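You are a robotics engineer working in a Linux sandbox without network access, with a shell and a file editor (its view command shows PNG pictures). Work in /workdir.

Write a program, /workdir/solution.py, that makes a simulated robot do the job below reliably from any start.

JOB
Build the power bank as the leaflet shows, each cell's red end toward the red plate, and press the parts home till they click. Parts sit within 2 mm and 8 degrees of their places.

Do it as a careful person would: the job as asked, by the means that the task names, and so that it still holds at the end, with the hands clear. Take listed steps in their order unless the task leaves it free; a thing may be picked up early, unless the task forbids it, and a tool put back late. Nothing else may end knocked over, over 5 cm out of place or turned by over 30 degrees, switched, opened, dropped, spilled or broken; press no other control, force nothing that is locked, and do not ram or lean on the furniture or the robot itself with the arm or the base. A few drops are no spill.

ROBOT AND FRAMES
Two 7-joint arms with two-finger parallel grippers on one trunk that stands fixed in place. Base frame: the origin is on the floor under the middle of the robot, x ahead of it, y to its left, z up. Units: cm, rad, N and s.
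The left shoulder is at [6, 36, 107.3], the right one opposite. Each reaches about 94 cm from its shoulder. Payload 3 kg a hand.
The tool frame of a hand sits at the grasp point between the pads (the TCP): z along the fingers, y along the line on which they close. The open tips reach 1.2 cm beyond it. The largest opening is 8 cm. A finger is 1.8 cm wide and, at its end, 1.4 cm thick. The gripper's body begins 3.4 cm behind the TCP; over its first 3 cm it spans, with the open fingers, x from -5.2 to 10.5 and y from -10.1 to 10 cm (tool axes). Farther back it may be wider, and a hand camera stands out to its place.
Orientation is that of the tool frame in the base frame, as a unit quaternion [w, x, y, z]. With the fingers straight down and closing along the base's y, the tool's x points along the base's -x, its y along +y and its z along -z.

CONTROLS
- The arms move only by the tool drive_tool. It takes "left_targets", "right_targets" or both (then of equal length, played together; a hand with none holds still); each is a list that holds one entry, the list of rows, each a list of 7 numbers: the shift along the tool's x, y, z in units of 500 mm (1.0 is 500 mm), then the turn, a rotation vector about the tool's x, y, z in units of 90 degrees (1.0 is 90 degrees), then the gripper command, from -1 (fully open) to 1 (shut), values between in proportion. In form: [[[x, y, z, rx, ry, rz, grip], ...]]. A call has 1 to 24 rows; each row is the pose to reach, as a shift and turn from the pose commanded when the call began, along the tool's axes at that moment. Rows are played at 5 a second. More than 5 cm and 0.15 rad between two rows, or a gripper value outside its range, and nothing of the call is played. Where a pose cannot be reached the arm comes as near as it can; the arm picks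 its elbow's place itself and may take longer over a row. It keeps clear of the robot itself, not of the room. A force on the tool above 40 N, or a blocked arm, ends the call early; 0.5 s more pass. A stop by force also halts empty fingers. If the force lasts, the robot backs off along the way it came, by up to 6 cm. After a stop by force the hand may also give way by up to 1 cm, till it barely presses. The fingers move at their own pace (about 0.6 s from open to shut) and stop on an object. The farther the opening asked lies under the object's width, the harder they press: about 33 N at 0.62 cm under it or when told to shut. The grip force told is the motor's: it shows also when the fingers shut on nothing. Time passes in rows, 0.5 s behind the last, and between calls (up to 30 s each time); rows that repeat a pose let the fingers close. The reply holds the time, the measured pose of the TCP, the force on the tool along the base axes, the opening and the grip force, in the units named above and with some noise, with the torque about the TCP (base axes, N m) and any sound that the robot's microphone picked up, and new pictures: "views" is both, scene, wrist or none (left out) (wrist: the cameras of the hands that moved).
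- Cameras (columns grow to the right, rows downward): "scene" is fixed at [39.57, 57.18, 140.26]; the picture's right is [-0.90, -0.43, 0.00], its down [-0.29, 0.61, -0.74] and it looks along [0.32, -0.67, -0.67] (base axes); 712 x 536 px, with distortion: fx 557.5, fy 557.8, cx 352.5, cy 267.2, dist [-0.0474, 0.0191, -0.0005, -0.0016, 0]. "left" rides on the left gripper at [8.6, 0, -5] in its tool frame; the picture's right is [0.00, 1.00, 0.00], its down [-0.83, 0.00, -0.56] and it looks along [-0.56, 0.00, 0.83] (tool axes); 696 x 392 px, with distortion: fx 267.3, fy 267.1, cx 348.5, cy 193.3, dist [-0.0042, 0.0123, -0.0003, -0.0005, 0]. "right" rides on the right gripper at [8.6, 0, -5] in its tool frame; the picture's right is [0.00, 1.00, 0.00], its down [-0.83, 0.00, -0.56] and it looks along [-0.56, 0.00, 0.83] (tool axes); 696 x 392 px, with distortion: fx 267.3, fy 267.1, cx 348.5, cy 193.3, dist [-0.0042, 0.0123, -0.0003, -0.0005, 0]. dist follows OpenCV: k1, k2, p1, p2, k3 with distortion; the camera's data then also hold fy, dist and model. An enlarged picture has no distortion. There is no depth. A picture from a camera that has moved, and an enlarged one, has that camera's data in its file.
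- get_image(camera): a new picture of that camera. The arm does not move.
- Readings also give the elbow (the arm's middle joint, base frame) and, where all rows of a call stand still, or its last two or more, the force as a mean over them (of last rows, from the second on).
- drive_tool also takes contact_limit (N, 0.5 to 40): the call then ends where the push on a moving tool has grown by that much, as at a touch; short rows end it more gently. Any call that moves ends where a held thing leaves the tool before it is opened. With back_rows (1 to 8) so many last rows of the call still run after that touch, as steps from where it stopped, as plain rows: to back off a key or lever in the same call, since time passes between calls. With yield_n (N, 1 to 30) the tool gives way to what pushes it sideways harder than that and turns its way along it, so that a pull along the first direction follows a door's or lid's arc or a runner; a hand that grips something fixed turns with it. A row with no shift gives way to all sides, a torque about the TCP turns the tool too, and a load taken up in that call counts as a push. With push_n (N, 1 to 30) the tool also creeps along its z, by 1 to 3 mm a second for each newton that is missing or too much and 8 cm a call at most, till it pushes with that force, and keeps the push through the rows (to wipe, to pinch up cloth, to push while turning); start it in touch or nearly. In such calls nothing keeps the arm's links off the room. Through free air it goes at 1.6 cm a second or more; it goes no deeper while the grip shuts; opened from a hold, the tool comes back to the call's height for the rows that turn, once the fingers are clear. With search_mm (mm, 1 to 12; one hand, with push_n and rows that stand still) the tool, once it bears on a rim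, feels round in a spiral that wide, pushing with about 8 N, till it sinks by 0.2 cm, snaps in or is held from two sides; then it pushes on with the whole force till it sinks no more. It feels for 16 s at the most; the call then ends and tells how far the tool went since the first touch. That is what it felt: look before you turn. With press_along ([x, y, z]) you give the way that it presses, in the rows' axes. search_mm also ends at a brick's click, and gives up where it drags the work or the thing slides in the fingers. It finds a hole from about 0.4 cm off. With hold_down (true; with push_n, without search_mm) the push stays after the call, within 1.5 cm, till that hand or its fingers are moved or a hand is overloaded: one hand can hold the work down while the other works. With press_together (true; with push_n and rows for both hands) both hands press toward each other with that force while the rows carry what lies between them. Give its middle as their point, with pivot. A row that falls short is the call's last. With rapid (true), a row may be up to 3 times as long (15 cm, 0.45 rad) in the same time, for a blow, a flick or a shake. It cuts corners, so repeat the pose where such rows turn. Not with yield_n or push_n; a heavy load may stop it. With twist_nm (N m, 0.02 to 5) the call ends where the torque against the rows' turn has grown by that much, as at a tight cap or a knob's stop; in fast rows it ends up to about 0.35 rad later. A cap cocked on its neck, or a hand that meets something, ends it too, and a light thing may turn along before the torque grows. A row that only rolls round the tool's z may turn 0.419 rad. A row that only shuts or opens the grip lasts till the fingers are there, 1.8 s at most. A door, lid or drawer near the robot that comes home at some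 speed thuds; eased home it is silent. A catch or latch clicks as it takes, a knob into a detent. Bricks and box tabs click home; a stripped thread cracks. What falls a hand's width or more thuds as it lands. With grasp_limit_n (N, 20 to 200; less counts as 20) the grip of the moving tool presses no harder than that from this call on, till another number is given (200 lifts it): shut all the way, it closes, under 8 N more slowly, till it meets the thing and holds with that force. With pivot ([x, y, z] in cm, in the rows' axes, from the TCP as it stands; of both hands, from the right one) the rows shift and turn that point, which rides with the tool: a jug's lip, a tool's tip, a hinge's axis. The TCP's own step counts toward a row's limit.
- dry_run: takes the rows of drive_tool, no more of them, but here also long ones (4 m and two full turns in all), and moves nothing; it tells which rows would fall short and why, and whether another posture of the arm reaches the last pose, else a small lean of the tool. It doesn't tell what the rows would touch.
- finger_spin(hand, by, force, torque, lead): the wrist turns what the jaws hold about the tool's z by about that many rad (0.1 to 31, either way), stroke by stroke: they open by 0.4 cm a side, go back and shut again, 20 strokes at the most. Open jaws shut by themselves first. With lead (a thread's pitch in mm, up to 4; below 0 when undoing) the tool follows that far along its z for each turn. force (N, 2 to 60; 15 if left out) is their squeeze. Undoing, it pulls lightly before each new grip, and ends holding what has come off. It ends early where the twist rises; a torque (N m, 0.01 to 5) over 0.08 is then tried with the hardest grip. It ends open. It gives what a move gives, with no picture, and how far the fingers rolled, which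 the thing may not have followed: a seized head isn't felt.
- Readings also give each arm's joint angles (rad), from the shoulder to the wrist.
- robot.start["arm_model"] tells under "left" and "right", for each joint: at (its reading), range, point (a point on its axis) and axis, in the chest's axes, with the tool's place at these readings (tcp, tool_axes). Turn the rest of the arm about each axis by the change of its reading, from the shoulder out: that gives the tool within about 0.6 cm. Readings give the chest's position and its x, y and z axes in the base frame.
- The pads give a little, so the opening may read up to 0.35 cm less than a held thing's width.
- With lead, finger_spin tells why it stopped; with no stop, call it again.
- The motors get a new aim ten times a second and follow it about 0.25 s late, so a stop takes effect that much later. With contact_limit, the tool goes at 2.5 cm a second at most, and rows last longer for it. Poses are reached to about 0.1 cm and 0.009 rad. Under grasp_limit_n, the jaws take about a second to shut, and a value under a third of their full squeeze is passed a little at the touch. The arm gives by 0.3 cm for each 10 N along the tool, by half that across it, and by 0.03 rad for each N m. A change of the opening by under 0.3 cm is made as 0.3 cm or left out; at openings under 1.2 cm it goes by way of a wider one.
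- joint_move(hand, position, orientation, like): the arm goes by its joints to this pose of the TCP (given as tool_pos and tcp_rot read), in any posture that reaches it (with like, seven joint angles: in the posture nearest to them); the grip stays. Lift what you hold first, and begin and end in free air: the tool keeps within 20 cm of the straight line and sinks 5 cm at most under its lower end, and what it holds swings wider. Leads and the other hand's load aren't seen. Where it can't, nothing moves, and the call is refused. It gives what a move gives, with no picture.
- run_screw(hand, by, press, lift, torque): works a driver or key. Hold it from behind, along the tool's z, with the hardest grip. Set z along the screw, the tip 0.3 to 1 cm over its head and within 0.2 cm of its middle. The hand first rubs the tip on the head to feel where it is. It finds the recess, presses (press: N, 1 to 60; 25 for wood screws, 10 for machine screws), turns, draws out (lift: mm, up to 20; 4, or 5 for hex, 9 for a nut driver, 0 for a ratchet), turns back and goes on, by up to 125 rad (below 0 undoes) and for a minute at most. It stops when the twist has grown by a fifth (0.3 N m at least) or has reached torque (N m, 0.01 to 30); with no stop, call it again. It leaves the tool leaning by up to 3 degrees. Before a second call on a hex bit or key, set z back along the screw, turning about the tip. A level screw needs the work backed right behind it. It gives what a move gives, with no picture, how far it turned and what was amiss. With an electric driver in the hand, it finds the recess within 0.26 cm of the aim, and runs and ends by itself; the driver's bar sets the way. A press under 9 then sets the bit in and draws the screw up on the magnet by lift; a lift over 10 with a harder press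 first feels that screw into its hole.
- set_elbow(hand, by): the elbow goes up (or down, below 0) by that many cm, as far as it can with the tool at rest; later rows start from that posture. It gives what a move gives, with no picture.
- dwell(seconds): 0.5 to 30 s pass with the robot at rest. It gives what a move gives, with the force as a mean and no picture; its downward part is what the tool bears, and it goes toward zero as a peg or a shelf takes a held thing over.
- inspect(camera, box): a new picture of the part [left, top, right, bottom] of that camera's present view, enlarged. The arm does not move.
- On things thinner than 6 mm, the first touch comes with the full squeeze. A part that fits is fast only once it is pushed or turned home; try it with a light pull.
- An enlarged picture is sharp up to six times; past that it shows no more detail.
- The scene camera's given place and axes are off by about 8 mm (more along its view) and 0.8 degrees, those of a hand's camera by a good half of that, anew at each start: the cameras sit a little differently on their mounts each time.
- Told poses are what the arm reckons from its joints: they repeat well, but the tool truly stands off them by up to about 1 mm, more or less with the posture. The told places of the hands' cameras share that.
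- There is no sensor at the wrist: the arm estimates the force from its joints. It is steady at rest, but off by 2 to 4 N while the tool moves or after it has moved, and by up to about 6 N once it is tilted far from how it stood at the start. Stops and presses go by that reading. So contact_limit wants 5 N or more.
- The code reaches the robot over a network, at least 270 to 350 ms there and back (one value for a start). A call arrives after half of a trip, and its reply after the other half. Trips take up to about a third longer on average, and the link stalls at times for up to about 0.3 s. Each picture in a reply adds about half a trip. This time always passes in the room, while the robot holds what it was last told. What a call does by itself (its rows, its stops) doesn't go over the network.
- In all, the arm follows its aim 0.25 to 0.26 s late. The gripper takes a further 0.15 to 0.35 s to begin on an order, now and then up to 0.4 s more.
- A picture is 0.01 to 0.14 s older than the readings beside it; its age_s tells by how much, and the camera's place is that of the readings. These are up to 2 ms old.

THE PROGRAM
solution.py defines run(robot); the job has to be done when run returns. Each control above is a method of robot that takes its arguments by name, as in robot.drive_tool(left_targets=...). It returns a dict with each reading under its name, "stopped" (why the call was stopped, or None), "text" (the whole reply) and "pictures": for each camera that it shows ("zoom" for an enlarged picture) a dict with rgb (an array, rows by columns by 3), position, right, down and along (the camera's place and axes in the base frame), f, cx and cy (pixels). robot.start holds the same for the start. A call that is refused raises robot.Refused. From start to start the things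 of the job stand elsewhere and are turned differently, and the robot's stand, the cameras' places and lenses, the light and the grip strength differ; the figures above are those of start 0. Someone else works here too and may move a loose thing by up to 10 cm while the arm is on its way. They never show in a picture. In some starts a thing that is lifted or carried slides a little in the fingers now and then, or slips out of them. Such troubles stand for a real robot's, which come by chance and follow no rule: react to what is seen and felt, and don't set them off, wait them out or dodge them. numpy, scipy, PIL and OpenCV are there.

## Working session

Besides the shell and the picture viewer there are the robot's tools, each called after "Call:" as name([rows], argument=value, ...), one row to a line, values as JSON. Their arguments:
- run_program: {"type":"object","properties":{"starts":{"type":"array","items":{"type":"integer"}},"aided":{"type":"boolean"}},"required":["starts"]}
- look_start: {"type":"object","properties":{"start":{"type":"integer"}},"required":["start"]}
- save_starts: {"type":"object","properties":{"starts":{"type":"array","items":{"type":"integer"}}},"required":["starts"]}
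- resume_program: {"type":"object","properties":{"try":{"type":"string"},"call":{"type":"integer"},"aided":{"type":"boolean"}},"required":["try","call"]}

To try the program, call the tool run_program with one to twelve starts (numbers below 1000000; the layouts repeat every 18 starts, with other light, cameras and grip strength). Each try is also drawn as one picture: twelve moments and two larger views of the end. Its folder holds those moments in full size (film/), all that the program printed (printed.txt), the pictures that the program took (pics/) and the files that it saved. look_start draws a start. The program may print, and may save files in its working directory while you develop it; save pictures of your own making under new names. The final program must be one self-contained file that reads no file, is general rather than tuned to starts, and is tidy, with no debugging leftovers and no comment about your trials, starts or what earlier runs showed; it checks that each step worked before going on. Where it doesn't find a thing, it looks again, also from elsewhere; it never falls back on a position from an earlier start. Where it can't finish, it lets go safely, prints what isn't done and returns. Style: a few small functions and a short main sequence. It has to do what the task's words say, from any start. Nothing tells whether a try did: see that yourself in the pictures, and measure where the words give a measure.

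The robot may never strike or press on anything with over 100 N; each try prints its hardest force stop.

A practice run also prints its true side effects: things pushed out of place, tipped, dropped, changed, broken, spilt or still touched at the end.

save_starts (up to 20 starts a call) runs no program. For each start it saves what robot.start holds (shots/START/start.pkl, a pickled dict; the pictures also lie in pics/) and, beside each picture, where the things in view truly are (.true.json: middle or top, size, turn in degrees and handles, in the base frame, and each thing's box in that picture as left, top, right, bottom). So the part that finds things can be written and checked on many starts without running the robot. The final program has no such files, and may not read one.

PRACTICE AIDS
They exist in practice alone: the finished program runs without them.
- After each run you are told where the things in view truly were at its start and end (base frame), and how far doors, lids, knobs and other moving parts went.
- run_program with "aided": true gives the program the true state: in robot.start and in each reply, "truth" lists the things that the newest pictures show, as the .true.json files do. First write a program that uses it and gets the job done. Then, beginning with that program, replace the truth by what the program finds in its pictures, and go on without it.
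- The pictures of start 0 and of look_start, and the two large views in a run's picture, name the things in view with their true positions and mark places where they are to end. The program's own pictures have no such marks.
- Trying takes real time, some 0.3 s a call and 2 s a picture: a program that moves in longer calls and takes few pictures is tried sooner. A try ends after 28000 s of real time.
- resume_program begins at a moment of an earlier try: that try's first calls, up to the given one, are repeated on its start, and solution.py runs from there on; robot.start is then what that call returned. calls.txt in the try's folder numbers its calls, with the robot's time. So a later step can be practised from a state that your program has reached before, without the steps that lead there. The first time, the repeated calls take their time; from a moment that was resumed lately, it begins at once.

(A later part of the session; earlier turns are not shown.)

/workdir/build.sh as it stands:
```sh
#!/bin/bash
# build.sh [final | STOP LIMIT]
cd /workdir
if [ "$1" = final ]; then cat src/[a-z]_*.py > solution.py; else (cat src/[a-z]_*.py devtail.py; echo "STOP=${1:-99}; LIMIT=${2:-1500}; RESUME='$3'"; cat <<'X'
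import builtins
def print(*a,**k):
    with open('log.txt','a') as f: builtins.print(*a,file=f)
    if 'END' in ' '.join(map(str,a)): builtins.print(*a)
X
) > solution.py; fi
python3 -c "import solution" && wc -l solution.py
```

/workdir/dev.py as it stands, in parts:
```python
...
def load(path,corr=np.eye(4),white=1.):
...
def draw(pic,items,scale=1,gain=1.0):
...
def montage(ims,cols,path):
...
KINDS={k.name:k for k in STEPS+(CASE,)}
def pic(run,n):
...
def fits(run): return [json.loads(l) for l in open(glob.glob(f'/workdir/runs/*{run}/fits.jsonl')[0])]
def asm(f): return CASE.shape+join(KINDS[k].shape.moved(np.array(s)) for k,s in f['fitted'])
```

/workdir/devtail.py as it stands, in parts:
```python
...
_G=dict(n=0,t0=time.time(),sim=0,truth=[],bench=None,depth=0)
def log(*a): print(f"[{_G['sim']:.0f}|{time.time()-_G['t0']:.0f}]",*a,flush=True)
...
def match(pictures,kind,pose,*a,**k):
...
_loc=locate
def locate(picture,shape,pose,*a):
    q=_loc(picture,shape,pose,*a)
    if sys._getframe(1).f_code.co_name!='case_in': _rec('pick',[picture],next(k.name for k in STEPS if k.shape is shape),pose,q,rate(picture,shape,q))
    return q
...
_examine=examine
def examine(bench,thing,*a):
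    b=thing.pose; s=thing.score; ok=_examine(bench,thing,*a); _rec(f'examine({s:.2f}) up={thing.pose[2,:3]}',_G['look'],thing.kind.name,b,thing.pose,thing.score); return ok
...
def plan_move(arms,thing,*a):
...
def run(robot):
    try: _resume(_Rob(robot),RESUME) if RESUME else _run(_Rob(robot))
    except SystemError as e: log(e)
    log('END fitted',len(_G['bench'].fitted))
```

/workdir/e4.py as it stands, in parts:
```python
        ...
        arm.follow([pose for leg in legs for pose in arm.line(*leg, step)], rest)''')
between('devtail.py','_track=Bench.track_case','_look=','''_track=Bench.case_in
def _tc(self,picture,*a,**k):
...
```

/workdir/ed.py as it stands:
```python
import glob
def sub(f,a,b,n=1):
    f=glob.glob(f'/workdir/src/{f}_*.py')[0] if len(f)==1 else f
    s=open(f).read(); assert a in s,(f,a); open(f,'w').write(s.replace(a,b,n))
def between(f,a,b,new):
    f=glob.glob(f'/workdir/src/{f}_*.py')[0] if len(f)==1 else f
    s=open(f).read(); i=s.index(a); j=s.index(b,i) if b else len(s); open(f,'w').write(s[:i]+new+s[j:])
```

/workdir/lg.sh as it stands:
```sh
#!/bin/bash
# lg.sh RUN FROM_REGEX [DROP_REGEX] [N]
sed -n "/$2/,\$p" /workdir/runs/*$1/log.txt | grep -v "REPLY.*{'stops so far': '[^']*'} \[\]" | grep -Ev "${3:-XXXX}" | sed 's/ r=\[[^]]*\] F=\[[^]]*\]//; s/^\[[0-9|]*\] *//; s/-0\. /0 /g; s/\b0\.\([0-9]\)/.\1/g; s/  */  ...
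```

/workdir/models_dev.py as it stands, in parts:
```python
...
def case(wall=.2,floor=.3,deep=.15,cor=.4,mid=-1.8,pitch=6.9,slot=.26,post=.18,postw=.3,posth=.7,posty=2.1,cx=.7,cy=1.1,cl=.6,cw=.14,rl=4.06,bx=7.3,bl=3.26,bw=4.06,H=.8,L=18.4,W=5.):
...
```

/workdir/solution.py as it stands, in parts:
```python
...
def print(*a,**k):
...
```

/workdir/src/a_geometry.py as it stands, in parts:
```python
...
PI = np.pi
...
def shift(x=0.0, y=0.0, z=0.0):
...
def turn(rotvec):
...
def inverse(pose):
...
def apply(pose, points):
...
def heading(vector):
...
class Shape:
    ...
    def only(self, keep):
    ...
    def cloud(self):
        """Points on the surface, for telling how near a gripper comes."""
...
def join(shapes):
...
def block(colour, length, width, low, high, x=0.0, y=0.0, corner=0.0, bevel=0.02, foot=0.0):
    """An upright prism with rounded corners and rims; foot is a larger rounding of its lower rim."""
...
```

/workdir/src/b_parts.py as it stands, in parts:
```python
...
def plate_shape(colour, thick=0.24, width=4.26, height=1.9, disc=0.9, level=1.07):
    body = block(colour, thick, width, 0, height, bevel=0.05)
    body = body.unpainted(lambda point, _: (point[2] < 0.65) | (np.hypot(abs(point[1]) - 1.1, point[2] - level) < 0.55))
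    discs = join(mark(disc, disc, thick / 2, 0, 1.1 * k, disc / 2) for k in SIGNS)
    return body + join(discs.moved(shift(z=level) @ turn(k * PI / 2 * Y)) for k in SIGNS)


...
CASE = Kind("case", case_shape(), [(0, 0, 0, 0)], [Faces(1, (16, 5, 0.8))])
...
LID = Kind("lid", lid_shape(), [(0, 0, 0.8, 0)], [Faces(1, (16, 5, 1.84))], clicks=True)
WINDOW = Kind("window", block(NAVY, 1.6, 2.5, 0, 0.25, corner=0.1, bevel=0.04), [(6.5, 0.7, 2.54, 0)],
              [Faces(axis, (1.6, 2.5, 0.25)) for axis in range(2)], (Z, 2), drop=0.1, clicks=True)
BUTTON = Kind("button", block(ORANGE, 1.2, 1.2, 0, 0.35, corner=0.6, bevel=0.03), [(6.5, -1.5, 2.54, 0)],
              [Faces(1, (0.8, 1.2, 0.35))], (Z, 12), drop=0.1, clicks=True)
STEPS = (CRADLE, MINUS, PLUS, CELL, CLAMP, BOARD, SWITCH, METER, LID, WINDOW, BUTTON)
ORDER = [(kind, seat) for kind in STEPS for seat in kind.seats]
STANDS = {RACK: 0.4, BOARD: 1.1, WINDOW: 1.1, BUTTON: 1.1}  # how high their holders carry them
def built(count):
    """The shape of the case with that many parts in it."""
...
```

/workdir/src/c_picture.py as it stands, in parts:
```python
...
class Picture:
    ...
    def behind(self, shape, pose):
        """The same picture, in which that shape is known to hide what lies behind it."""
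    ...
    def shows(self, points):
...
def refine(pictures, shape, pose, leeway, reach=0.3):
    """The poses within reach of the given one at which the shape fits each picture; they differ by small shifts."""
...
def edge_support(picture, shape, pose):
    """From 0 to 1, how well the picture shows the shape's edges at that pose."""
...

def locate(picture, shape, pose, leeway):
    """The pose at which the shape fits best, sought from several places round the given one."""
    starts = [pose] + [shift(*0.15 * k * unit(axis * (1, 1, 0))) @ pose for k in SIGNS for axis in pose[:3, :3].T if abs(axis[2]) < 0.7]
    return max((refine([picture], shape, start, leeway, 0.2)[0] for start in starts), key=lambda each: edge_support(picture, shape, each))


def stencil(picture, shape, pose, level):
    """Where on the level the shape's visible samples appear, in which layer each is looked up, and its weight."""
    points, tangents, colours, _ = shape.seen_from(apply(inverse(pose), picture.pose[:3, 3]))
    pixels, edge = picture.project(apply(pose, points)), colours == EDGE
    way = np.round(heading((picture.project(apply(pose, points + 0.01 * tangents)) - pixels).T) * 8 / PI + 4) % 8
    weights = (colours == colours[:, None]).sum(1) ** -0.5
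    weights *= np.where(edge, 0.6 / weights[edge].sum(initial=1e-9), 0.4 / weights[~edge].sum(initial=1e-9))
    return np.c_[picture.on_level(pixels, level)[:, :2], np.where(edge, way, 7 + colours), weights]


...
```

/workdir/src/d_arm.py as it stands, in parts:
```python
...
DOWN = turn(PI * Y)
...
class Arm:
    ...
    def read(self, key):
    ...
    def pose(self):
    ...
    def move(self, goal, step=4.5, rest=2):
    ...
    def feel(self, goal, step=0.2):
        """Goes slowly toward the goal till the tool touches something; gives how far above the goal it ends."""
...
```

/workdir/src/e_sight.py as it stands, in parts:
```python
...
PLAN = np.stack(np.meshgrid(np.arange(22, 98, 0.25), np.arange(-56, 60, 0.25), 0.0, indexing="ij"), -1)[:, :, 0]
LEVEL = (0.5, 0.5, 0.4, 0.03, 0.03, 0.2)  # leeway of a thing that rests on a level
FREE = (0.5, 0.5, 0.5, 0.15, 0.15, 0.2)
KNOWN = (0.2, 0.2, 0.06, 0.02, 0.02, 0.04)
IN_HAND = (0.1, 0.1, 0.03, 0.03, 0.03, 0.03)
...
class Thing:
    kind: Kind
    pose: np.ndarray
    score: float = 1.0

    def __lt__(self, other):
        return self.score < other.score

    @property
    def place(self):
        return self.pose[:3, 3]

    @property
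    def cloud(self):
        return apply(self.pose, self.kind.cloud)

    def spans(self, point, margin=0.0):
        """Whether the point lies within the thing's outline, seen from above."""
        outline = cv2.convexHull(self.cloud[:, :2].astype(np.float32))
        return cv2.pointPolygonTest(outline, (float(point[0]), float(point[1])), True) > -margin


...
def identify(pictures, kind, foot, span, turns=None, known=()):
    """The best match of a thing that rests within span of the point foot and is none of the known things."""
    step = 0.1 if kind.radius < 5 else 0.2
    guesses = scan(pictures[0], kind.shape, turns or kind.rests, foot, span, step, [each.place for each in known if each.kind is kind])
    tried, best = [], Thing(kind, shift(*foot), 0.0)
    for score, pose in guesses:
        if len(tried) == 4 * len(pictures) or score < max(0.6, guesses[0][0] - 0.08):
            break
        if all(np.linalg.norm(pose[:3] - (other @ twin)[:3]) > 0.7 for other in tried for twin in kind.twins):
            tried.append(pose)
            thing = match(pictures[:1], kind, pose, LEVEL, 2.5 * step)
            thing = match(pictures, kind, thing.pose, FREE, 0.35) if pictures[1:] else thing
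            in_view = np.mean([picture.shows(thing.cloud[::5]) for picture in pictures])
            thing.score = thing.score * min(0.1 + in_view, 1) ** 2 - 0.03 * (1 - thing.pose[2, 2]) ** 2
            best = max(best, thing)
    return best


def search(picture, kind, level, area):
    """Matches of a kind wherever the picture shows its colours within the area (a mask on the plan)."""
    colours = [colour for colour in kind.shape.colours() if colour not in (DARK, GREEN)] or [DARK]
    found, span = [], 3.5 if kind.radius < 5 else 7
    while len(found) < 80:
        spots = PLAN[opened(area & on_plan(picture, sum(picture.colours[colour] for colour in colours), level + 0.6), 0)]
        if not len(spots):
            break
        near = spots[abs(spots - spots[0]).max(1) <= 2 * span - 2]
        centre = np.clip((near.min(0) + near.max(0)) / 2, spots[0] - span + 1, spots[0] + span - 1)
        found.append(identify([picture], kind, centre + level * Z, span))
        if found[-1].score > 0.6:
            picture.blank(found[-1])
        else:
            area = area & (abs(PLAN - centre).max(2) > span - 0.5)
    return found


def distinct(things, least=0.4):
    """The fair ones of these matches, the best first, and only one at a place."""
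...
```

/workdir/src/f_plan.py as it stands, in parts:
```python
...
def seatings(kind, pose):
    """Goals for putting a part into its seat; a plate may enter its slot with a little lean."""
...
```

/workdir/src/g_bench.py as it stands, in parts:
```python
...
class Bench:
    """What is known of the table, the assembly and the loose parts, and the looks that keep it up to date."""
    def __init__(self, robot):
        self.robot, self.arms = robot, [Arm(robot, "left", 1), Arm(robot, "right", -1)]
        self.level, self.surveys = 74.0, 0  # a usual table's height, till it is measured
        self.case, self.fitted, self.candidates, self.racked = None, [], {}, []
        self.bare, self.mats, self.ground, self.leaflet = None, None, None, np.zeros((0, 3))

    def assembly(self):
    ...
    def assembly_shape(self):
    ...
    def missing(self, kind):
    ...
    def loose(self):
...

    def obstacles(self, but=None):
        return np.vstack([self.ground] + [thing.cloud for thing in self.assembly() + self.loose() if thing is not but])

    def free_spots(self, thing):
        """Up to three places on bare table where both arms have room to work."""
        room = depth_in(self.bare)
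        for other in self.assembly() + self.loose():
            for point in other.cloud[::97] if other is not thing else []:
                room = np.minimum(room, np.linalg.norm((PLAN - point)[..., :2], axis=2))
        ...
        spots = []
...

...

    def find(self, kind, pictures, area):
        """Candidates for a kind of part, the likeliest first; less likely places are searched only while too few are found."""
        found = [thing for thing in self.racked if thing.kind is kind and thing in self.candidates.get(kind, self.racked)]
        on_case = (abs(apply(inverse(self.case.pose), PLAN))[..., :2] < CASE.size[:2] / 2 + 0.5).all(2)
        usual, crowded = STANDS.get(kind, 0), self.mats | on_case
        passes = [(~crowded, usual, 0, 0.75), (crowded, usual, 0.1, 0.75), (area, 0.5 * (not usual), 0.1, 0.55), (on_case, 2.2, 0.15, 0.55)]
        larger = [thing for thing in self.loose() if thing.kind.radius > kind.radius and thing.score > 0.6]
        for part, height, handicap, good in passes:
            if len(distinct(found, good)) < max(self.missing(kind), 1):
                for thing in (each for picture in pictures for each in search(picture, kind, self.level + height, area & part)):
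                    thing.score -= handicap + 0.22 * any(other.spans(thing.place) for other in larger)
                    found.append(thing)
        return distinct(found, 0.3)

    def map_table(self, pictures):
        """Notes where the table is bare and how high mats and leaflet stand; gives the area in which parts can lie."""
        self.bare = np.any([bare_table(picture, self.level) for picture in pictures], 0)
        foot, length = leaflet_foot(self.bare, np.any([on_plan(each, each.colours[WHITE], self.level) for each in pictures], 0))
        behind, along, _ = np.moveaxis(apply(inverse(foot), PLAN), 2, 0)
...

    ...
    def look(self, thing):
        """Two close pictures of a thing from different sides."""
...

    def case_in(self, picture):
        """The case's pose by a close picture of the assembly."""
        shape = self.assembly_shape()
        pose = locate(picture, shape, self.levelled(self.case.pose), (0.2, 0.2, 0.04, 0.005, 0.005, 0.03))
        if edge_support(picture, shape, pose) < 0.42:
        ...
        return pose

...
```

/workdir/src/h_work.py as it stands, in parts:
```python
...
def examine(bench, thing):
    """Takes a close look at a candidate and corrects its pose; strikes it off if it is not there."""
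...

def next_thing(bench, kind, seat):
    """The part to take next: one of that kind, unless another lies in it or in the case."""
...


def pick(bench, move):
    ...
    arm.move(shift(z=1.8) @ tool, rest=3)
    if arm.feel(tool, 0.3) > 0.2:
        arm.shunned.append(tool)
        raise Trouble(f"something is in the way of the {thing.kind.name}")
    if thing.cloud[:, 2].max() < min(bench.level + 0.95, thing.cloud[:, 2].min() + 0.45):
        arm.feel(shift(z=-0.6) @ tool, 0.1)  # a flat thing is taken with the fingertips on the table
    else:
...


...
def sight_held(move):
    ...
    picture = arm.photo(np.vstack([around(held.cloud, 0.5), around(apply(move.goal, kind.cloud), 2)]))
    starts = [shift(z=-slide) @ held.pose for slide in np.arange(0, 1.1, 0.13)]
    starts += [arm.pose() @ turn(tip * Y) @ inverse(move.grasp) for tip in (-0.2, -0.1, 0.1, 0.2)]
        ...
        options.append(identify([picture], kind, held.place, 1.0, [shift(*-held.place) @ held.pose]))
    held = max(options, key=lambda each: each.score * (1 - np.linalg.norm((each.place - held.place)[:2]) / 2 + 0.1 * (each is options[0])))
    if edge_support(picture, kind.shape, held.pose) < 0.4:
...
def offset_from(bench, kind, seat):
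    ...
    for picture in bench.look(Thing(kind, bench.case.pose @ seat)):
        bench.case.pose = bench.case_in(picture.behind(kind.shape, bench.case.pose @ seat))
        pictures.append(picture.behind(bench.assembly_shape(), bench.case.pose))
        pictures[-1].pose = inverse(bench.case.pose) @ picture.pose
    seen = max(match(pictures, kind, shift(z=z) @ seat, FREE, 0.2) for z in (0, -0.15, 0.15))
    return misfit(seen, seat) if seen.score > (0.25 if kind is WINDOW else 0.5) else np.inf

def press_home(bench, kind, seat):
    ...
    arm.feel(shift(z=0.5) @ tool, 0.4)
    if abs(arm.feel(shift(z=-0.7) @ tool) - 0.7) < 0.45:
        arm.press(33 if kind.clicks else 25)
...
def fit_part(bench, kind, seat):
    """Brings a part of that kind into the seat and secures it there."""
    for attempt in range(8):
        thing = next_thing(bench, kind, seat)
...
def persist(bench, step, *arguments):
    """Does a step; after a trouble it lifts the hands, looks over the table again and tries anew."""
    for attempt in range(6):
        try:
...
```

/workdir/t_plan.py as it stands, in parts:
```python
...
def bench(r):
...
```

View /workdir/pics/p1.png

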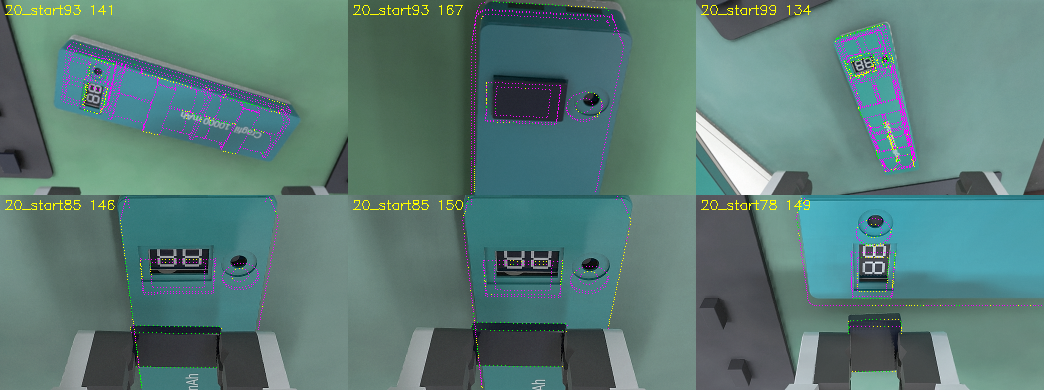

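```bash
cd /workdir && python3 show.py x0.5 c3 20_start93 150 151 175 20_start85 156 157 20_start78 161; grep -h -B1 -A1 "REPLY.*force\|REPLY.*40" runs/020_start9[39]/log.txt | grep -v "stops so far': '[^']*'} \[\]" | cut -c1-220 | head; cat >> dev.py <<'EOF'
def bench_at(run,call):
    import pickle,sys,types
    class U(pickle.Unpickler):
        def persistent_load(s,i): return Thing if i=='Thing' else KINDS.get(i)
    d,n=U(open(glob.glob(f'/workdir/runs/*{run}/b{call}.pkl')[0],'rb')).load()
    b=Bench.__new__(Bench); vars(b).update(d); arms=[]
    for v,name,side in zip(d['arms'],('left','right'),(1,-1)):
        a=Arm.__new__(Arm); vars(a).update(v); a.name,a.side=name,side; a.shoulder=np.array([6,36*side,107.3]); a.home=shift(*a.shoulder+(30,12*side,-1))@DOWN; a.pose=lambda a=a:a.home; a.clicks=0; arms.append(a)
    b.arms=arms; return b
EOF
cat > t1.py <<'EOF'
from dev import *
b=bench_at('20_start85',775)
f=[f for f in fits('20_start85') if 162 in f['pics']][0]
t=b.candidates[WINDOW][0]; t.pose=np.array(f['pose']); print(b.level,[(x.kind.name,x.place) for x in b.loose()])
ob=b.obstacles(t); n=ob[np.linalg.norm((ob-t.place)[:,:2],axis=1)<3]; print(np.unique(n[:,2].round(2)))
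print(plan_move(b.arms,t,seatings(WINDOW,b.case.pose@WINDOW.seats[0]),ob,.1))
print(b.leaflet.min(0),b.leaflet.max(0))
EOF
python3 t1.py | cut -c1-300
```

```text
[174|330]   feel press_home #85 from [-0.03  0.    1.49] end [-0.03  0.05  0.05] r=[-0.1 -0.1  0.2] F=[ 1.8 -1.7  1. ] gap=0.0
[176|331]    REPLY 86 stopped in row 5 (left hand): the force on the tool passed its limit at 40 N (th {} []
[176|331]   feel press_home #86 from [-0.03  0.05  1.25] end [-0.08 -0.02  0.72] r=[-0.4 -0.1  0.2] F=[ 1.5 -1.4  2.7] gap=0.0
--
[957|2003]   feel press_home #402 from [0.02 0.01 1.23] end [ 0.04 -0.02  0.82] r=[ 0.  -0.1  0.2] F=[ 1. -1.  1.] gap=0.0
[964|2016]    REPLY 405 None {'heard': 'snap'} []
[965|2019]   press #406 F=[7.9, 17.5, 23.4, 0.5] moved [-0.02  0.03 -0.07]
--
[486|808]   feel press_home #228 from [ 0.05 -0.04  1.19] end [ 0.06 -0.05  0.74] r=[-0.  -0.3 -0. ] F=[1.2 0.9 1.6] gap=0.0
[488|810]    REPLY 229 stopped in row 2 (left hand): the force on the tool passed its limit at 40 N (th {} []
73.54557738767573 [('window', array([ 62.641, -11.124,  73.991])), ('button', array([ 74.069, -20.187,  74.804]))]
[73.55 73.95]
None
[ 89.    -25.     73.953] [97.   20.   89.58]
```

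View /workdir/pics/p1.png

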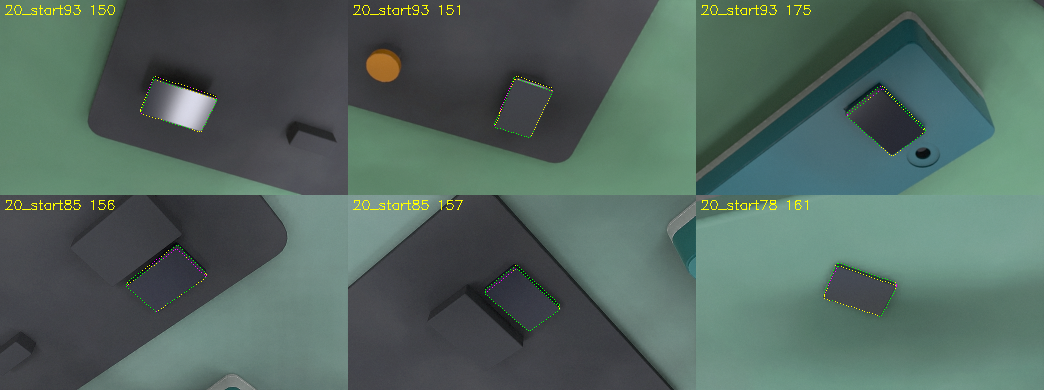

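```bash
cd /workdir && ./lg.sh 20_start93 "PART window 15 call 760" "feel pick|SURVEY" 34;  ./lg.sh 20_start94 "PART button" "feel pick|SURVEY|press_home" 12; ./lg.sh 20_start95 "PART button" "feel pick|SURVEY|press_home" 18
```

```text
PART window 15 call 760
examine(.68) up=[-.09 -.02 1.] window p[162, 163] s=.59 dw=[.08 .03 .01] r=[-1.1 5.3 .6] 
plan window at [61.01 -15.51 75.07] right cost=7.8 w=2.5 g=[0 0. 1.15] pitch=[5. -0.] drop=.1 goal=[53.42 -5.62 76.48] up=1.00 (2.4s)
pick window p[164] s=.75 dw=[.02 .04 0] r=[0 .5 .2] 
held window p[165] s=.35 dw=[-.03 .02 0.] r=[0 .1 0.] 
track case p[165] s=.83 dw=[.01 -.03 -.02] r=[0. .1 -.1] true_err=[.09 -.02 -.01]
held window p[166] s=.64 dw=[0. 0. -0.] r=[.9 1.8 -.6] 
track case p[166] s=.84 dw=[-.03 -.17 .03] r=[0 -.2 0.] true_err=[.06 0. .02]
feel lower #780 from [-.04 -.06 .27] end [-.05 -.04 .15] gap=2.4
track case p[167] s=.09 dw=[0. 0. 0.] r=[0. 0 0.] true_err=[.29 .18 -.01]
Trying again: the case is not where it was
PART window 15 call 810
examine(.56) up=[.09 .01 1.] window p[173, 174] s=.44 dw=[-.2 1.05 1.58] r=[.6 -4.7 -.4] 
examine(.53) up=[.11 -.05 .99] window p[175, 176] s=.42 dw=[-.15 -.37 1.44] r=[-3. -6.4 -1.1] 
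Trying again: no window was found
PART window 15 call 842
examine(.55) up=[-.09 .1 .99] window p[181, 182] s=.20 dw=[2.36 2.15 -.28] r=[1. 8.9 86.3] 
examine(.54) up=[.02 .02 1.] window p[183, 184] s=.51 dw=[-.03 -.19 .43] r=[1. -1.2 .9] 
track case p[185] s=.75 dw=[.02 -.01 .01] r=[0. 0. -.2] true_err=[.09 .01 .02]
track case p[186] s=.72 dw=[.01 -.07 -.01] r=[0 0 -0.] true_err=[.1 -.06 .01]
seated window p[185, 186] s=.56 dw=[-.03 -.04 .09] r=[.9 .9 1.] 
feel press_home #856 from [.05 .05 1.47] end [.01 .01 -.03] gap=.0
feel press_home #857 from [.01 .01 1.17] end [.02 .03 .97] gap=.0
REPLY 858 None {'heard': 'snap'} []
press #859 F=[7.6, .4] moved [-.09 -.05 -.07]
track case p[187] s=.73 dw=[-.06 -.03 0] r=[0 0. -.1] true_err=[.04 .01 .01]
track case p[188] s=.78 dw=[.03 .04 .01] r=[.1 0 0.] true_err=[.06 .06 .02]
seated window p[187, 188] s=.63 dw=[-.02 -.01 .06] r=[.2 .7 .5] 
PART button 16 call 864
examine(.85) up=[.05 -.01 1.] button p[189, 190] s=.81 dw=[.07 -.02 .01] r=[-.5 -2.9 .2] 
plan button at [60.46 -21.1 75.14] right cost=9.4 w=1.2 g=[.3 0. 1.2] pitch=[-3. 0.] drop=.1 goal=[51.03 -5.01 76.53] up=1.00 (11.3s)
pick button p[191] s=.90 dw=[-.05 -.04 .02] r=[0. 0 0.] 
held button p[192] s=.33 dw=[-.03 .11 .01] r=[0 -.1 0.] 
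track case p[192] s=.81 dw=[.01 -.06 -.01] r=[-.1 0. .1] true_err=[.07 0 .02]
PART button 16 call 748
examine(.88) up=[.04 .01 1.] button p[159, 160] s=.94 dw=[-.03 -.05 .04] r=[.7 -2.1 .4] 
plan button at [61.58 -24.44 74.73] right cost=13.2 w=1.2 g=[.07 .04 1.25] pitch=[-32. -30.] drop=.1 goal=[62.5 3.23 76.11] up=1.00 (18.3s)
pick button p[161] s=.84 dw=[-.02 -.08 -.06] r=[0 .2 0.] 
held button p[162] s=.63 dw=[.02 -.01 0.] r=[.3 .1 0] 
track case p[162] s=.60 dw=[.05 .02 -.03] r=[0. .1 -.2] true_err=[-.14 -.01 -.02]
feel lower #768 from [.09 -.03 1.32] end [.03 .06 .01] gap=1.05
Trying again: the button has slipped
PART button 16 call 794
examine(.87) up=[.02 .03 1.] button p[168, 169] s=.91 dw=[.02 -.07 .01] r=[2. -1.3 .1] 
plan button at [61.5 -24.28 74.72] right cost=13.1 w=1.2 g=[-.09 -.16 1.23] pitch=[-25. -22.] drop=.1 goal=[62.41 3.41 76.13] up=1.00 (10.9s)
pick button p[170] s=.91 dw=[.06 -.01 .04] r=[0. .1 0.] 
PART button 16 call 705
examine(.85) up=[.02 .03 1.] button p[155, 156] s=.93 dw=[.02 0 -.03] r=[1.7 -1.1 .1] 
plan button at [73.79 -17.38 75.64] right cost=9.1 w=1.2 g=[-.15 -.26 1.2] pitch=[-2. 0.] drop=.1 goal=[61.36 -3.92 77.12] up=1.00 (5.7s)
pick button p[157] s=.95 dw=[-.02 0. .03] r=[0. 0 -0.] 
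held button p[158] s=.72 dw=[.11 .14 .13] r=[.3 -.1 0.] 
track case p[158] s=.69 dw=[-.02 -.01 0.] r=[0 0. -0.] true_err=[-.09 -.03 0.]
held button p[159] s=.71 dw=[.01 .01 0.] r=[.1 -.1 0] 
track case p[159] s=.64 dw=[0. 0 -.01] r=[0 .1 .1] true_err=[-.09 -.03 -.01]
feel lower #723 from [-.02 .02 .28] end [.07 .06 .12] gap=1.06
track case p[160] s=.57 dw=[.1 -.28 0] r=[0 .1 .1] true_err=[-.09 .09 0.]
track case p[161] s=.68 dw=[.05 -.08 -.03] r=[.1 .1 0] true_err=[-.04 0. -.02]
seated button p[160, 161] s=.78 dw=[-.02 .28 .06] r=[.9 4.7 -1.1] 
OFFSET .29 p[161]
examine(.93) up=[-.13 .03 .99] button p[162, 163] s=.85 dw=[.12 .04 .03] r=[2. 7.4 .1] 
plan button at [61.46 -3.9 77.15] right cost=15.4 w=1.2 g=[-.14 -.08 1.23] pitch=[-2. -8.] drop=.1 goal=[61.49 -4.3 77.07] up=1.00 (8.6s)
pick button p[164] s=.89 dw=[.01 0 .02] r=[0. -.1 0] 
held button p[165] s=.66 dw=[.03 0. .01] r=[.2 0 0] 
track case p[165] s=.73 dw=[-.05 0 .01] r=[-.1 -.2 0] true_err=[-.1 0. -.01]
```

```bash
cd /workdir && python3 show.py x0.5 c3 20_start93 165 166 20_start94 159 20_start95 158 159 160
```

```text
(no output)
```

View /workdir/pics/p1.png

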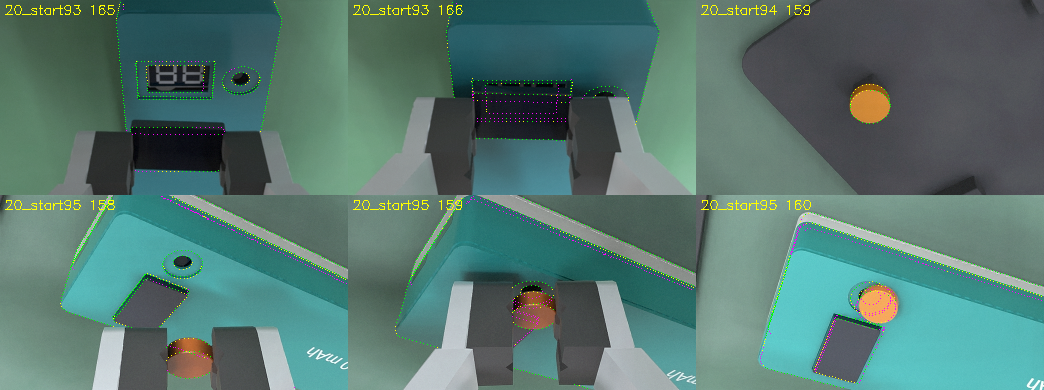

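```bash
cd /workdir && cat > t1.py <<'EOF'
from dev import *
def opts(run,n,before=None):
    F=fits(run); f=[f for f in F if f['tag']=='held' and f['pics'][0] in(n,n-1)][-1]; p=pic(run,n); kind=KINDS[f['kind']]
    b=np.array(f['before']) if f['pics'][0]==n else p.tool@inverse(pic(run,n-1).tool)@np.array(f['pose'])
    g=inverse(b)@p.tool
    starts=[shift(z=-s)@b for s in np.arange(0,1.1,.13)][:3]+[p.tool@turn(t*Y)@inverse(g) for t in(-.1,.1)]
    print(run,n)
    for s in starts:
        t=match([p],kind,s,IN_HAND,.2); print('  ',round(t.score,2),round(edge_support(p,kind.shape,t.pose),2),p.tool[:3,:3].T@(t.pose-b)[:3,3])
    t=identify([p],kind,b[:3,3],1.,[shift(*-b[:3,3])@b]); print('  id',round(t.score,2),p.tool[:3,:3].T@(t.pose-b)[:3,3])
    return draw(p,[(kind.shape,inverse(p.pose)@b)],1,1.3)[100:,150:550]
montage([opts('20_start95',158),opts('20_start94',163),opts('20_start93',192)],3,'pics/p1.png')
EOF
python3 t1.py
```

```text
20_start95 158
   0.0 0.01 [0. 0. 0.]
   0.14 0.19 [-0.024  0.016  0.127]
   0.01 0.02 [-0.005  0.005  0.259]
   0.04 0.05 [-0.127 -0.027 -0.034]
   0.06 0.08 [0.138 0.009 0.024]
  id 0.5 [-0.168  0.049 -0.13 ]
20_start94 163
   0.29 0.36 [ 0.019 -0.002  0.003]
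   0.24 0.3 [0.061 0.011 0.113]
   0.1 0.24 [ 0.128 -0.008  0.225]
   0.33 0.41 [-0.096  0.012  0.065]
   0.08 0.1 [ 0.104  0.    -0.072]
  id 0.37 [ 0.165  0.166 -0.05 ]
20_start93 192
   0.33 0.56 [-0.109 -0.045 -0.012]
   0.11 0.19 [ 0.052 -0.03   0.136]
   0.1 0.17 [-0.061 -0.026  0.254]
   0.19 0.27 [-0.143 -0.016  0.023]
   0.12 0.17 [ 0.101  0.038 -0.04 ]
  id 0.39 [-0.263 -0.045  0.096]
```

View /workdir/pics/p1.png

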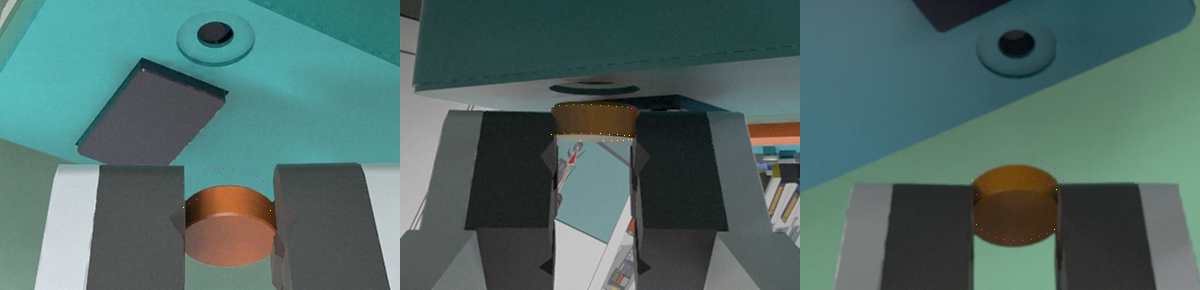

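```bash
cd /workdir && cat > t1.py <<'EOF'
from dev import *
from multiprocessing import Pool
import re
def one(r):
    run=r.split('/')[-1][1:]; F=fits(run); lv=float(re.search(r'level (\S+)',open(r+'/log.txt').read())[1]); o={}
    for f in [f for f in F if f['tag']=='track' and len(f['fitted'])<14][::2]:
        p=pic(run,f['pics'][0]); c=[t['centre'] for t in p.truth if t['name']=='power bank case']
        if not c: continue
        h=[g for g in F if g['tag'] in('held','seated') and p.id in g['pics']]
        if h: p=p.behind(KINDS[h[0]['kind']].shape,np.array(h[0]['pose']))
        q=refine([p],asm(f),np.array(f['pose']),(.3,.3,.3,.005,.005,.03),.1)[0]
        key=round(json.load(open(p.path[:-4]+'.json'))['corr'][0][3],3); o.setdefault(key,[]).append(q[2,3]-c[0][2]); z=c[0][2]
    return run,round(lv+.4-z,2),[f'{np.mean(v):.2f}+-{np.std(v):.2f}({len(v)})' for v in o.values()]
with Pool(2) as p:
    for x in p.map(one,sorted(glob.glob('runs/020_*'))): print(*x)
EOF
python3 t1.py
```

```text
20_start100 0.02 ['0.02+-0.01(6)', '-0.00+-0.02(26)']
20_start101 0.1 ['0.16+-0.00(2)', '0.07+-0.03(10)']
20_start104 0.05 ['0.04+-0.02(8)']
20_start105 -0.04 ['0.02+-0.00(2)', '-0.03+-0.02(4)']
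20_start78 0.03 ['0.03+-0.02(24)', '-0.01+-0.03(8)']
20_start85 0.15 ['0.11+-0.02(27)', '0.00+-0.02(5)']
20_start91 0.01 ['0.02+-0.00(5)', '0.01+-0.02(6)']
20_start92 0.08 ['0.02+-0.02(24)', '0.00+-0.02(8)']
20_start93 0.01 ['-0.01+-0.02(30)', '0.04+-0.01(2)']
20_start94 0.01 ['0.01+-0.02(4)', '0.02+-0.02(31)']
20_start95 0.01 ['-0.01+-0.02(16)', '-0.01+-0.02(16)']
20_start99 0.06 ['0.04+-0.02(23)', '0.04+-0.02(9)']
```

```bash
cd /workdir && cat > t_exa.py <<'EOF'
# replays examine on logged pictures: t_exa.py KINDWORD RUNGLOB...
from dev import *
from multiprocessing import Pool
import sys,re
def one(a):
    run,f,lv=a; P=[pic(run,n) for n in f['pics']]; k=KINDS[f['kind']]; t=Thing(k,np.array(f['before']))
    b=Bench.__new__(Bench); b.level=lv; b.look=lambda _:P; b.case=Thing(CASE,np.array(f['case'])); b.fitted=[(KINDS[k],np.array(s)) for k,s in f['fitted']]; b.candidates={k:[t]}
    examine(b,t); c=[x['centre'] for x in P[1].truth if k.name.split()[0] in x['name'] and np.linalg.norm(x['centre']-t.place)<1]
    return f"{run[-6:].replace('tart','')}:{P[0].id}",t.score,np.linalg.norm(t.place-c[0]) if c else np.nan,np.degrees(np.arccos(abs(t.pose[2,:3]).max()))
J=[]
for g in sys.argv[2:]:
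    for r in sorted(glob.glob(f'runs/{g}*')):
        run=r.split('/')[-1][1:]; lv=float(re.search(r'level (\S+)',open(r+'/log.txt').read())[1])
        J+=[(run,f,lv) for f in fits(run) if f['tag'].startswith('examine') and sys.argv[1] in f['kind']]
with Pool(2) as p: R=p.map(one,J)
s,e,t=np.array([r[1:] for r in R]).T
print(len(R),'score',np.percentile(s,[0,10,50]),'err',np.nanpercentile(e,[50,90,100]),'tilt',np.percentile(t,[50,90,100]))
print(' '.join(f'{r[0]}={r[1]:.2f}/{r[2]:.2f}' for r in sorted(R,key=lambda r:r[1]) if r[1]<.55 and (r[2]==r[2] or 'plate' not in sys.argv[1])))
EOF
time python3 t_exa.py plate 020_ 2>&1 | tail -2;  python3 t_exa.py window 020_ 019_ 2>&1 | tail -2
cat > e6.py <<'EOF'
from ed import *
sub('b','''    body = block(colour, thick, width, 0, height, bevel=0.05)
''','''    body = block(colour, thick, width, 0, height, bevel=0.05)
    body = body.only((body.samples[:, 2] > 0.1) | (abs(body.samples[:, 1]) > 1.9))  # rack and slot hide its lower edge
''')
sub('b','LID, WINDOW, BUTTON)\nORDER','LID, BUTTON, WINDOW)\nORDER')
sub('e','''            thing = match(pictures, kind, thing.pose, FREE, 0.35) if pictures[1:] else thing
''','''            if pictures[1:]:
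                level, leaning = (match(pictures, kind, thing.pose, leeway, 0.35) for leeway in (LEVEL, FREE))
                thing = leaning if leaning.score > 1.08 * level.score else level
''')
sub('e','LEVEL = (0.5, 0.5, 0.4, 0.03, 0.03, 0.2)','LEVEL = (0.5, 0.5, 0.4, 0.03, 0.03, 0.2)')
EOF
python3 e6.py; python3 t_exa.py plate 020_ 2>&1 | tail -2;  python3 t_exa.py window 020_ 019_ 2>&1 | tail -2
```

```text
50 score [0.122 0.463 0.653] err [0.127 0.275 0.993] tilt [ 3.481  7.841 16.476]
art105:91=0.36/0.43 art104:46=0.47/0.28 art105:36=0.50/0.19 93:36=0.53/0.12
26 score [0.229 0.39  0.654] err [nan nan nan] tilt [1.862 5.226 7.522]
93:181=0.23/nan 93:150=0.30/nan 78:155=0.36/nan 93:175=0.42/nan 93:156=0.42/nan 93:173=0.44/nan 72:158=0.47/nan 93:183=0.51/nan
50 score [0.136 0.448 0.761] err [0.107 0.156 0.543] tilt [0.257 4.574 8.468]
art105:91=0.42/0.54 art104:46=0.51/0.28
26 score [0.216 0.392 0.642] err [nan nan nan] tilt [0.636 1.295 6.975]
93:181=0.22/nan 93:150=0.30/nan 78:155=0.37/nan 93:175=0.42/nan 93:173=0.44/nan 93:156=0.49/nan 93:183=0.50/nan 72:158=0.54/nan
real	0m33.621s
user	1m0.980s
sys	0m0.445s
```

```bash
cd /workdir && grep "examine.*minus" runs/020_start105/log.txt | sed 's/.*examine//; s/ dw.*//' | tr '\n' ';'; python3 show.py x0.45 c4 20_start105 44 45 52 60 76 91 20_start78 155 20_start93 181
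```

```text
(1.00) up=[0.09 0.   1.  ] minus plate p[29, 30] s=0.75;(1.00) up=[-0.02  0.    1.  ] minus plate p[36, 37] s=0.50;(0.47) up=[-1.   -0.01 -0.03] minus plate p[42, 43] s=0.40;(0.43) up=[-1.   -0.    0.04] minus plate p[44, 45] s=0.65;(0.46) up=[-0.96 -0.    0.28] minus plate p[50, 51] s=0.36;(0.45) up=[-1.  0. -0.] minus plate p[52, 53] s=0.48;(0.43) up=[-1.    0.01 -0.02] minus plate p[54, 55] s=0.47;(0.45) up=[-0.99  0.    0.15] minus plate p[60, 61] s=0.54;(0.54) up=[-0.99  0.    0.16] minus plate p[65, 66] s=0.57;(0.57) up=[-0.97  0.    0.25] minus plate p[70, 71] s=0.56;(0.52) up=[-0.99  0.11  0.02] minus plate p[76, 77] s=0.48;(0.44) up=[-1.   -0.    0.05] minus plate p[78, 79] s=0.60;(0.44) up=[-1.    0.01 -0.02] minus plate p[87, 88] s=0.12;(0.43) up=[-1.   -0.    0.04] minus plate p[89, 90] s=0.43;(0.43) up=[-0.98  0.    0.18] minus plate p[91, 92] s=0.36;
```

View /workdir/pics/p1.png

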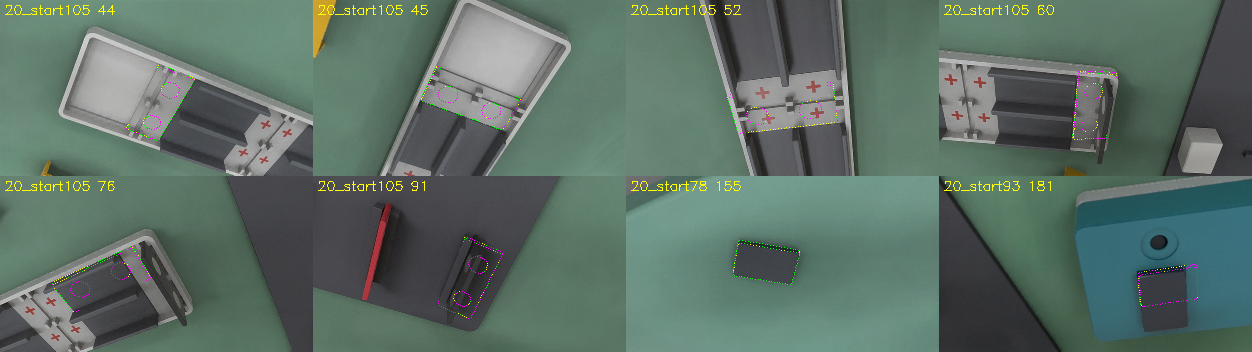

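```bash
cd /workdir && cat > e7.py <<'EOF'
from ed import *
between('c','def locate(','def stencil(','''def locate(picture, shape, pose, leeway):
    """The pose at which the shape fits best, sought from places in ever wider rings round the given one."""
    best, lengthwise = (-1, pose), heading(pose[:3, int(abs(pose[2, 0]) > 0.7)])
    for radius, count, handicap in ((0, 1, 0), (0.15, 4, 0), (0.45, 8, 0.15)):
        for angle in lengthwise + np.linspace(0, 2 * PI, 0 if handicap and best[0] > 0.62 else count, endpoint=False):
            fit = refine([picture], shape, shift(radius * np.cos(angle), radius * np.sin(angle)) @ pose, leeway, 0.2)[0]
            best = max(best, (edge_support(picture, shape, fit) - handicap, fit), key=lambda pair: pair[0])
    return best[1]


''')
sub('e','''def search(''','''def shows_through(picture, thing, shape, pose):
    """Whether the picture shows those edges of the shape that the thing would hide if it were there."""
    pose = locate(picture, shape, pose, KNOWN)
    hidden = ~picture.behind(thing.kind.shape, thing.pose).shows(apply(pose, shape.cloud()))
    return edge_support(picture, shape.only(hidden), pose) > 0.55


def search(''')
sub('e','''    def spans(self''','''    @property
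    def flat(self):
        return np.ptp(self.cloud[:, 2]) < 0.5

    def spans(self''')
sub('g','''        self.case, self.fitted, self.candidates, self.racked = None, [], {}, []''','''        self.case, self.fitted, self.candidates, self.racked, self.tried = None, [], {}, [], []''')
between('g','    def obstacles(','    def free_spots','''    def obstacles(self, thing):
        """Points that the hand has to keep clear of when it moves the thing; for a flat one it may touch the ground."""
        others = [other.cloud for other in self.assembly() + self.loose() if other is not thing]
        return np.vstack([self.ground - 0.2 * thing.flat * Z] + others)

''')
between('g','    def find(self','    def map_table','''    def find(self, kind, pictures, area):
        """Candidates for a kind of part, the likeliest first; less likely places are searched only while too few are found."""
        found = [self.weighed(Thing(kind, thing.pose, 0.8)) for thing in self.racked if thing.kind is kind]
        on_case = (abs(apply(inverse(self.case.pose), PLAN))[..., :2] < CASE.size[:2] / 2 + 0.5).all(2)
        usual, crowded = STANDS.get(kind, 0), self.mats | on_case
        passes = [(~crowded, usual, 0, 0.75), (crowded, usual, 0.1, 0.75), (area, 0.5 * (not usual), 0.1, 0.6), (on_case, 2.2, 0.15, 0.6)]
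        for part, height, handicap, good in passes:
            if len(distinct(found, good)) < max(self.missing(kind), 1):
                found += [self.weighed(thing, handicap) for each in pictures for thing in search(each, kind, self.level + height, area & part)]
        return distinct(found, 0.3)

    def weighed(self, thing, handicap=0.0):
        """The candidate with a lower score if it lies within a larger part, or where one has been tried before."""
        within = any(other.score > 0.6 and other.kind.radius > thing.kind.radius and other.spans(thing.place) for other in self.loose())
        tries = sum(other.kind is thing.kind and np.linalg.norm(other.place - thing.place) < 1 for other in self.tried)
        return Thing(thing.kind, thing.pose, 0.3 + (thing.score - handicap - 0.22 * within - 0.3) / (1 + tries))

''')
sub('g','''    def case_in(self, picture):
        """The case's pose by a close picture of the assembly."""
        shape = self.assembly_shape()
''','''    def case_in(self, picture, with_next=False):
        """The case's pose by a close picture of the assembly."""
        shape = built(len(self.fitted) + with_next)
''')
between('h','def examine(','def next_thing','''def convincing(thing):
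    """Whether a match in close pictures can be trusted; the glossy window often does not show its colour."""
    return thing.score > (0.25 if thing.kind is WINDOW else 0.45)


def examine(bench, thing):
    """Takes a close look at a candidate and corrects its pose; strikes it off if it is not there."""
    bench.tried.append(copy.copy(thing))
    pictures, kind = bench.look(thing), thing.kind
    foot, as_seen = thing.place * (1, 1, 0) + bench.level * Z, shift(*-thing.place) @ thing.pose
    best = identify(pictures, kind, thing.place, 1.0, [as_seen], bench.assembly())
    for height in dict.fromkeys((STANDS.get(kind, 0), 0.4, 0, 1.1, 2, 2.6)):
        for views in (pictures, pictures[::-1]):
            best = max(best, identify(views, kind, foot + height * Z, 2.0, known=bench.assembly()))
        if best.score > 0.65:
            break
    thing.pose, thing.score = best.pose, best.score
    if not convincing(thing) or all(shows_through(each, thing, bench.assembly_shape(), bench.case.pose) for each in pictures):
        bench.candidates[kind].remove(thing)
    return thing in bench.candidates[kind]


''')
sub('h','if arm.feel(tool, 0.3) > 0.2:','if arm.feel(tool, 0.3) > 0.2 + 0.1 * thing.flat:')
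sub('h','''    if thing.cloud[:, 2].max() < min(bench.level + 0.95, thing.cloud[:, 2].min() + 0.45):''','''    if thing.flat and thing.place[2] < bench.level + 0.85:''')
between('h','    starts = [shift(z=-slide)','    held = max(options','''    starts = [shift(z=-slide) @ held.pose for slide in np.arange(0, min(1.1, kind.size[2] - 0.24), 0.13)]
    starts += [arm.pose() @ slip @ inverse(move.grasp) for k in (-2, -1, 1, 2) for slip in (turn(0.1 * k * Y), shift(0.18 * k))]
    options = [match([picture], kind, start, IN_HAND, 0.2) for start in starts]
    if max(options).score < 0.2:
        options.append(identify([picture], kind, held.place, 1.0, [shift(*-held.place) @ held.pose]))
''')
sub('h','''        bench.case.pose = bench.case_in(picture.behind(kind.shape, bench.case.pose @ seat))
''','''        if kind is LID:  # too little of the case shows under it
            bench.case.pose = bench.case_in(picture, with_next=True)
        else:
            bench.case.pose = bench.case_in(picture.behind(kind.shape, bench.case.pose @ seat))
''')
sub('h','if seen.score > (0.25 if kind is WINDOW else 0.5) else','if convincing(seen) else')
sub('h','arm.feel(shift(z=-0.7) @ tool) - 0.7','arm.feel(shift(z=-0.7) @ tool, 0.1) - 0.7')
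sub('h','for attempt in range(6):','for attempt in range(8):')
sub('devtail.py',"log('END fitted',len(_G['bench'].fitted))","log('END fitted',len(_G['bench'].fitted),'MB',__import__('resource').getrusage(0).ru_maxrss//1000)")
sub('t_exa.py','b.candidates={k:[t]}','b.candidates={k:[t]}; b.tried=[]')
EOF
python3 e7.py; cat > t1.py <<'EOF'
from dev import *
from multiprocessing import Pool
def one(a):
    run,f=a; t=Thing(KINDS[f['kind']],np.array(f['pose'])); o=[]
    for n in f['pics']:
        p=pic(run,n); sh=asm(f); pose=locate(p,sh,np.array(f['case']),KNOWN)
        hidden=~p.behind(t.kind.shape,t.pose).shows(apply(pose,sh.cloud())); o.append(edge_support(p,sh.only(hidden),pose))
    return f['tag'][:1],f['kind'][:4],run[-3:],n,o
J=[(run,f) for r in sorted(glob.glob('runs/020_*')+glob.glob('runs/019_*')) for run in [r.split('/')[-1][1:]] for f in fits(run) if (f['tag'][:4]=='exam' or f['tag']=='seated' and run[:2]=='20') and Thing(CASE,np.array(f['case'])).spans(np.array(f['pose'])[:3,3],1)]
with Pool(2) as p: R=p.map(one,J)
print(' '.join(f'{k}{r}:{n}={min(o):.2f},{max(o):.2f}' for t,k,r,n,o in R if t=='e'))
for kk in sorted({r[1] for r in R}): print(kk,np.max([sorted(o) for t,k,r,n,o in R if t=='s' and k==kk] or [[0]],0),end='; ')
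EOF
python3 t1.py; python3 -c "
from dev import *
print(WINDOW.size,BUTTON.size)"
```

```text
minut48:44=0.13,0.65 minut72:50=0.15,0.37 plust72:65=0.02,0.28 switt85:16=0.00,0.12 lidt85:134=0.08,0.14 lidt85:138=0.09,0.16 swit104:16=0.00,0.00 minu105:45=0.82,0.86 minu105:53=0.73,0.77 minu105:61=0.00,0.86 minu105:66=0.00,0.83 minu105:71=0.45,0.71 minu105:77=0.74,0.82 minu105:79=0.91,0.91 minu105:90=0.78,0.89 switt85:16=0.00,0.13 lidt93:147=0.11,0.13 windt93:174=0.09,0.12 windt93:176=0.06,0.08 windt93:182=0.00,0.00 windt93:184=0.10,0.24 plust94:51=0.07,0.08 plust94:55=0.07,0.11 buttt95:163=0.02,0.08 lidt99:141=0.08,0.14
boar [0.299 0.588]; butt [0.249 0.345]; cell [0.243 0.313]; clam [0.117 0.323]; crad [0.531 0.798]; lid [0.159 0.246]; mete [0.292 0.469]; minu [0.328 0.766]; plus [0.416 0.63 ]; swit [0.295 0.508]; wind [0.27  0.381]; [1.6  2.5  0.25] [1.177 1.177 0.35 ]
```

```bash
cd /workdir && python3 - <<'EOF'
from ed import *
sub('e','shape.only(hidden), pose) > 0.55','shape.only(hidden), pose) > 0.6')
sub('h','min(1.1, kind.size[2] - 0.24)','0.75 * kind.size[2] - 0.15')
EOF
./build.sh 99 4500
```

```text
1606 solution.py
```

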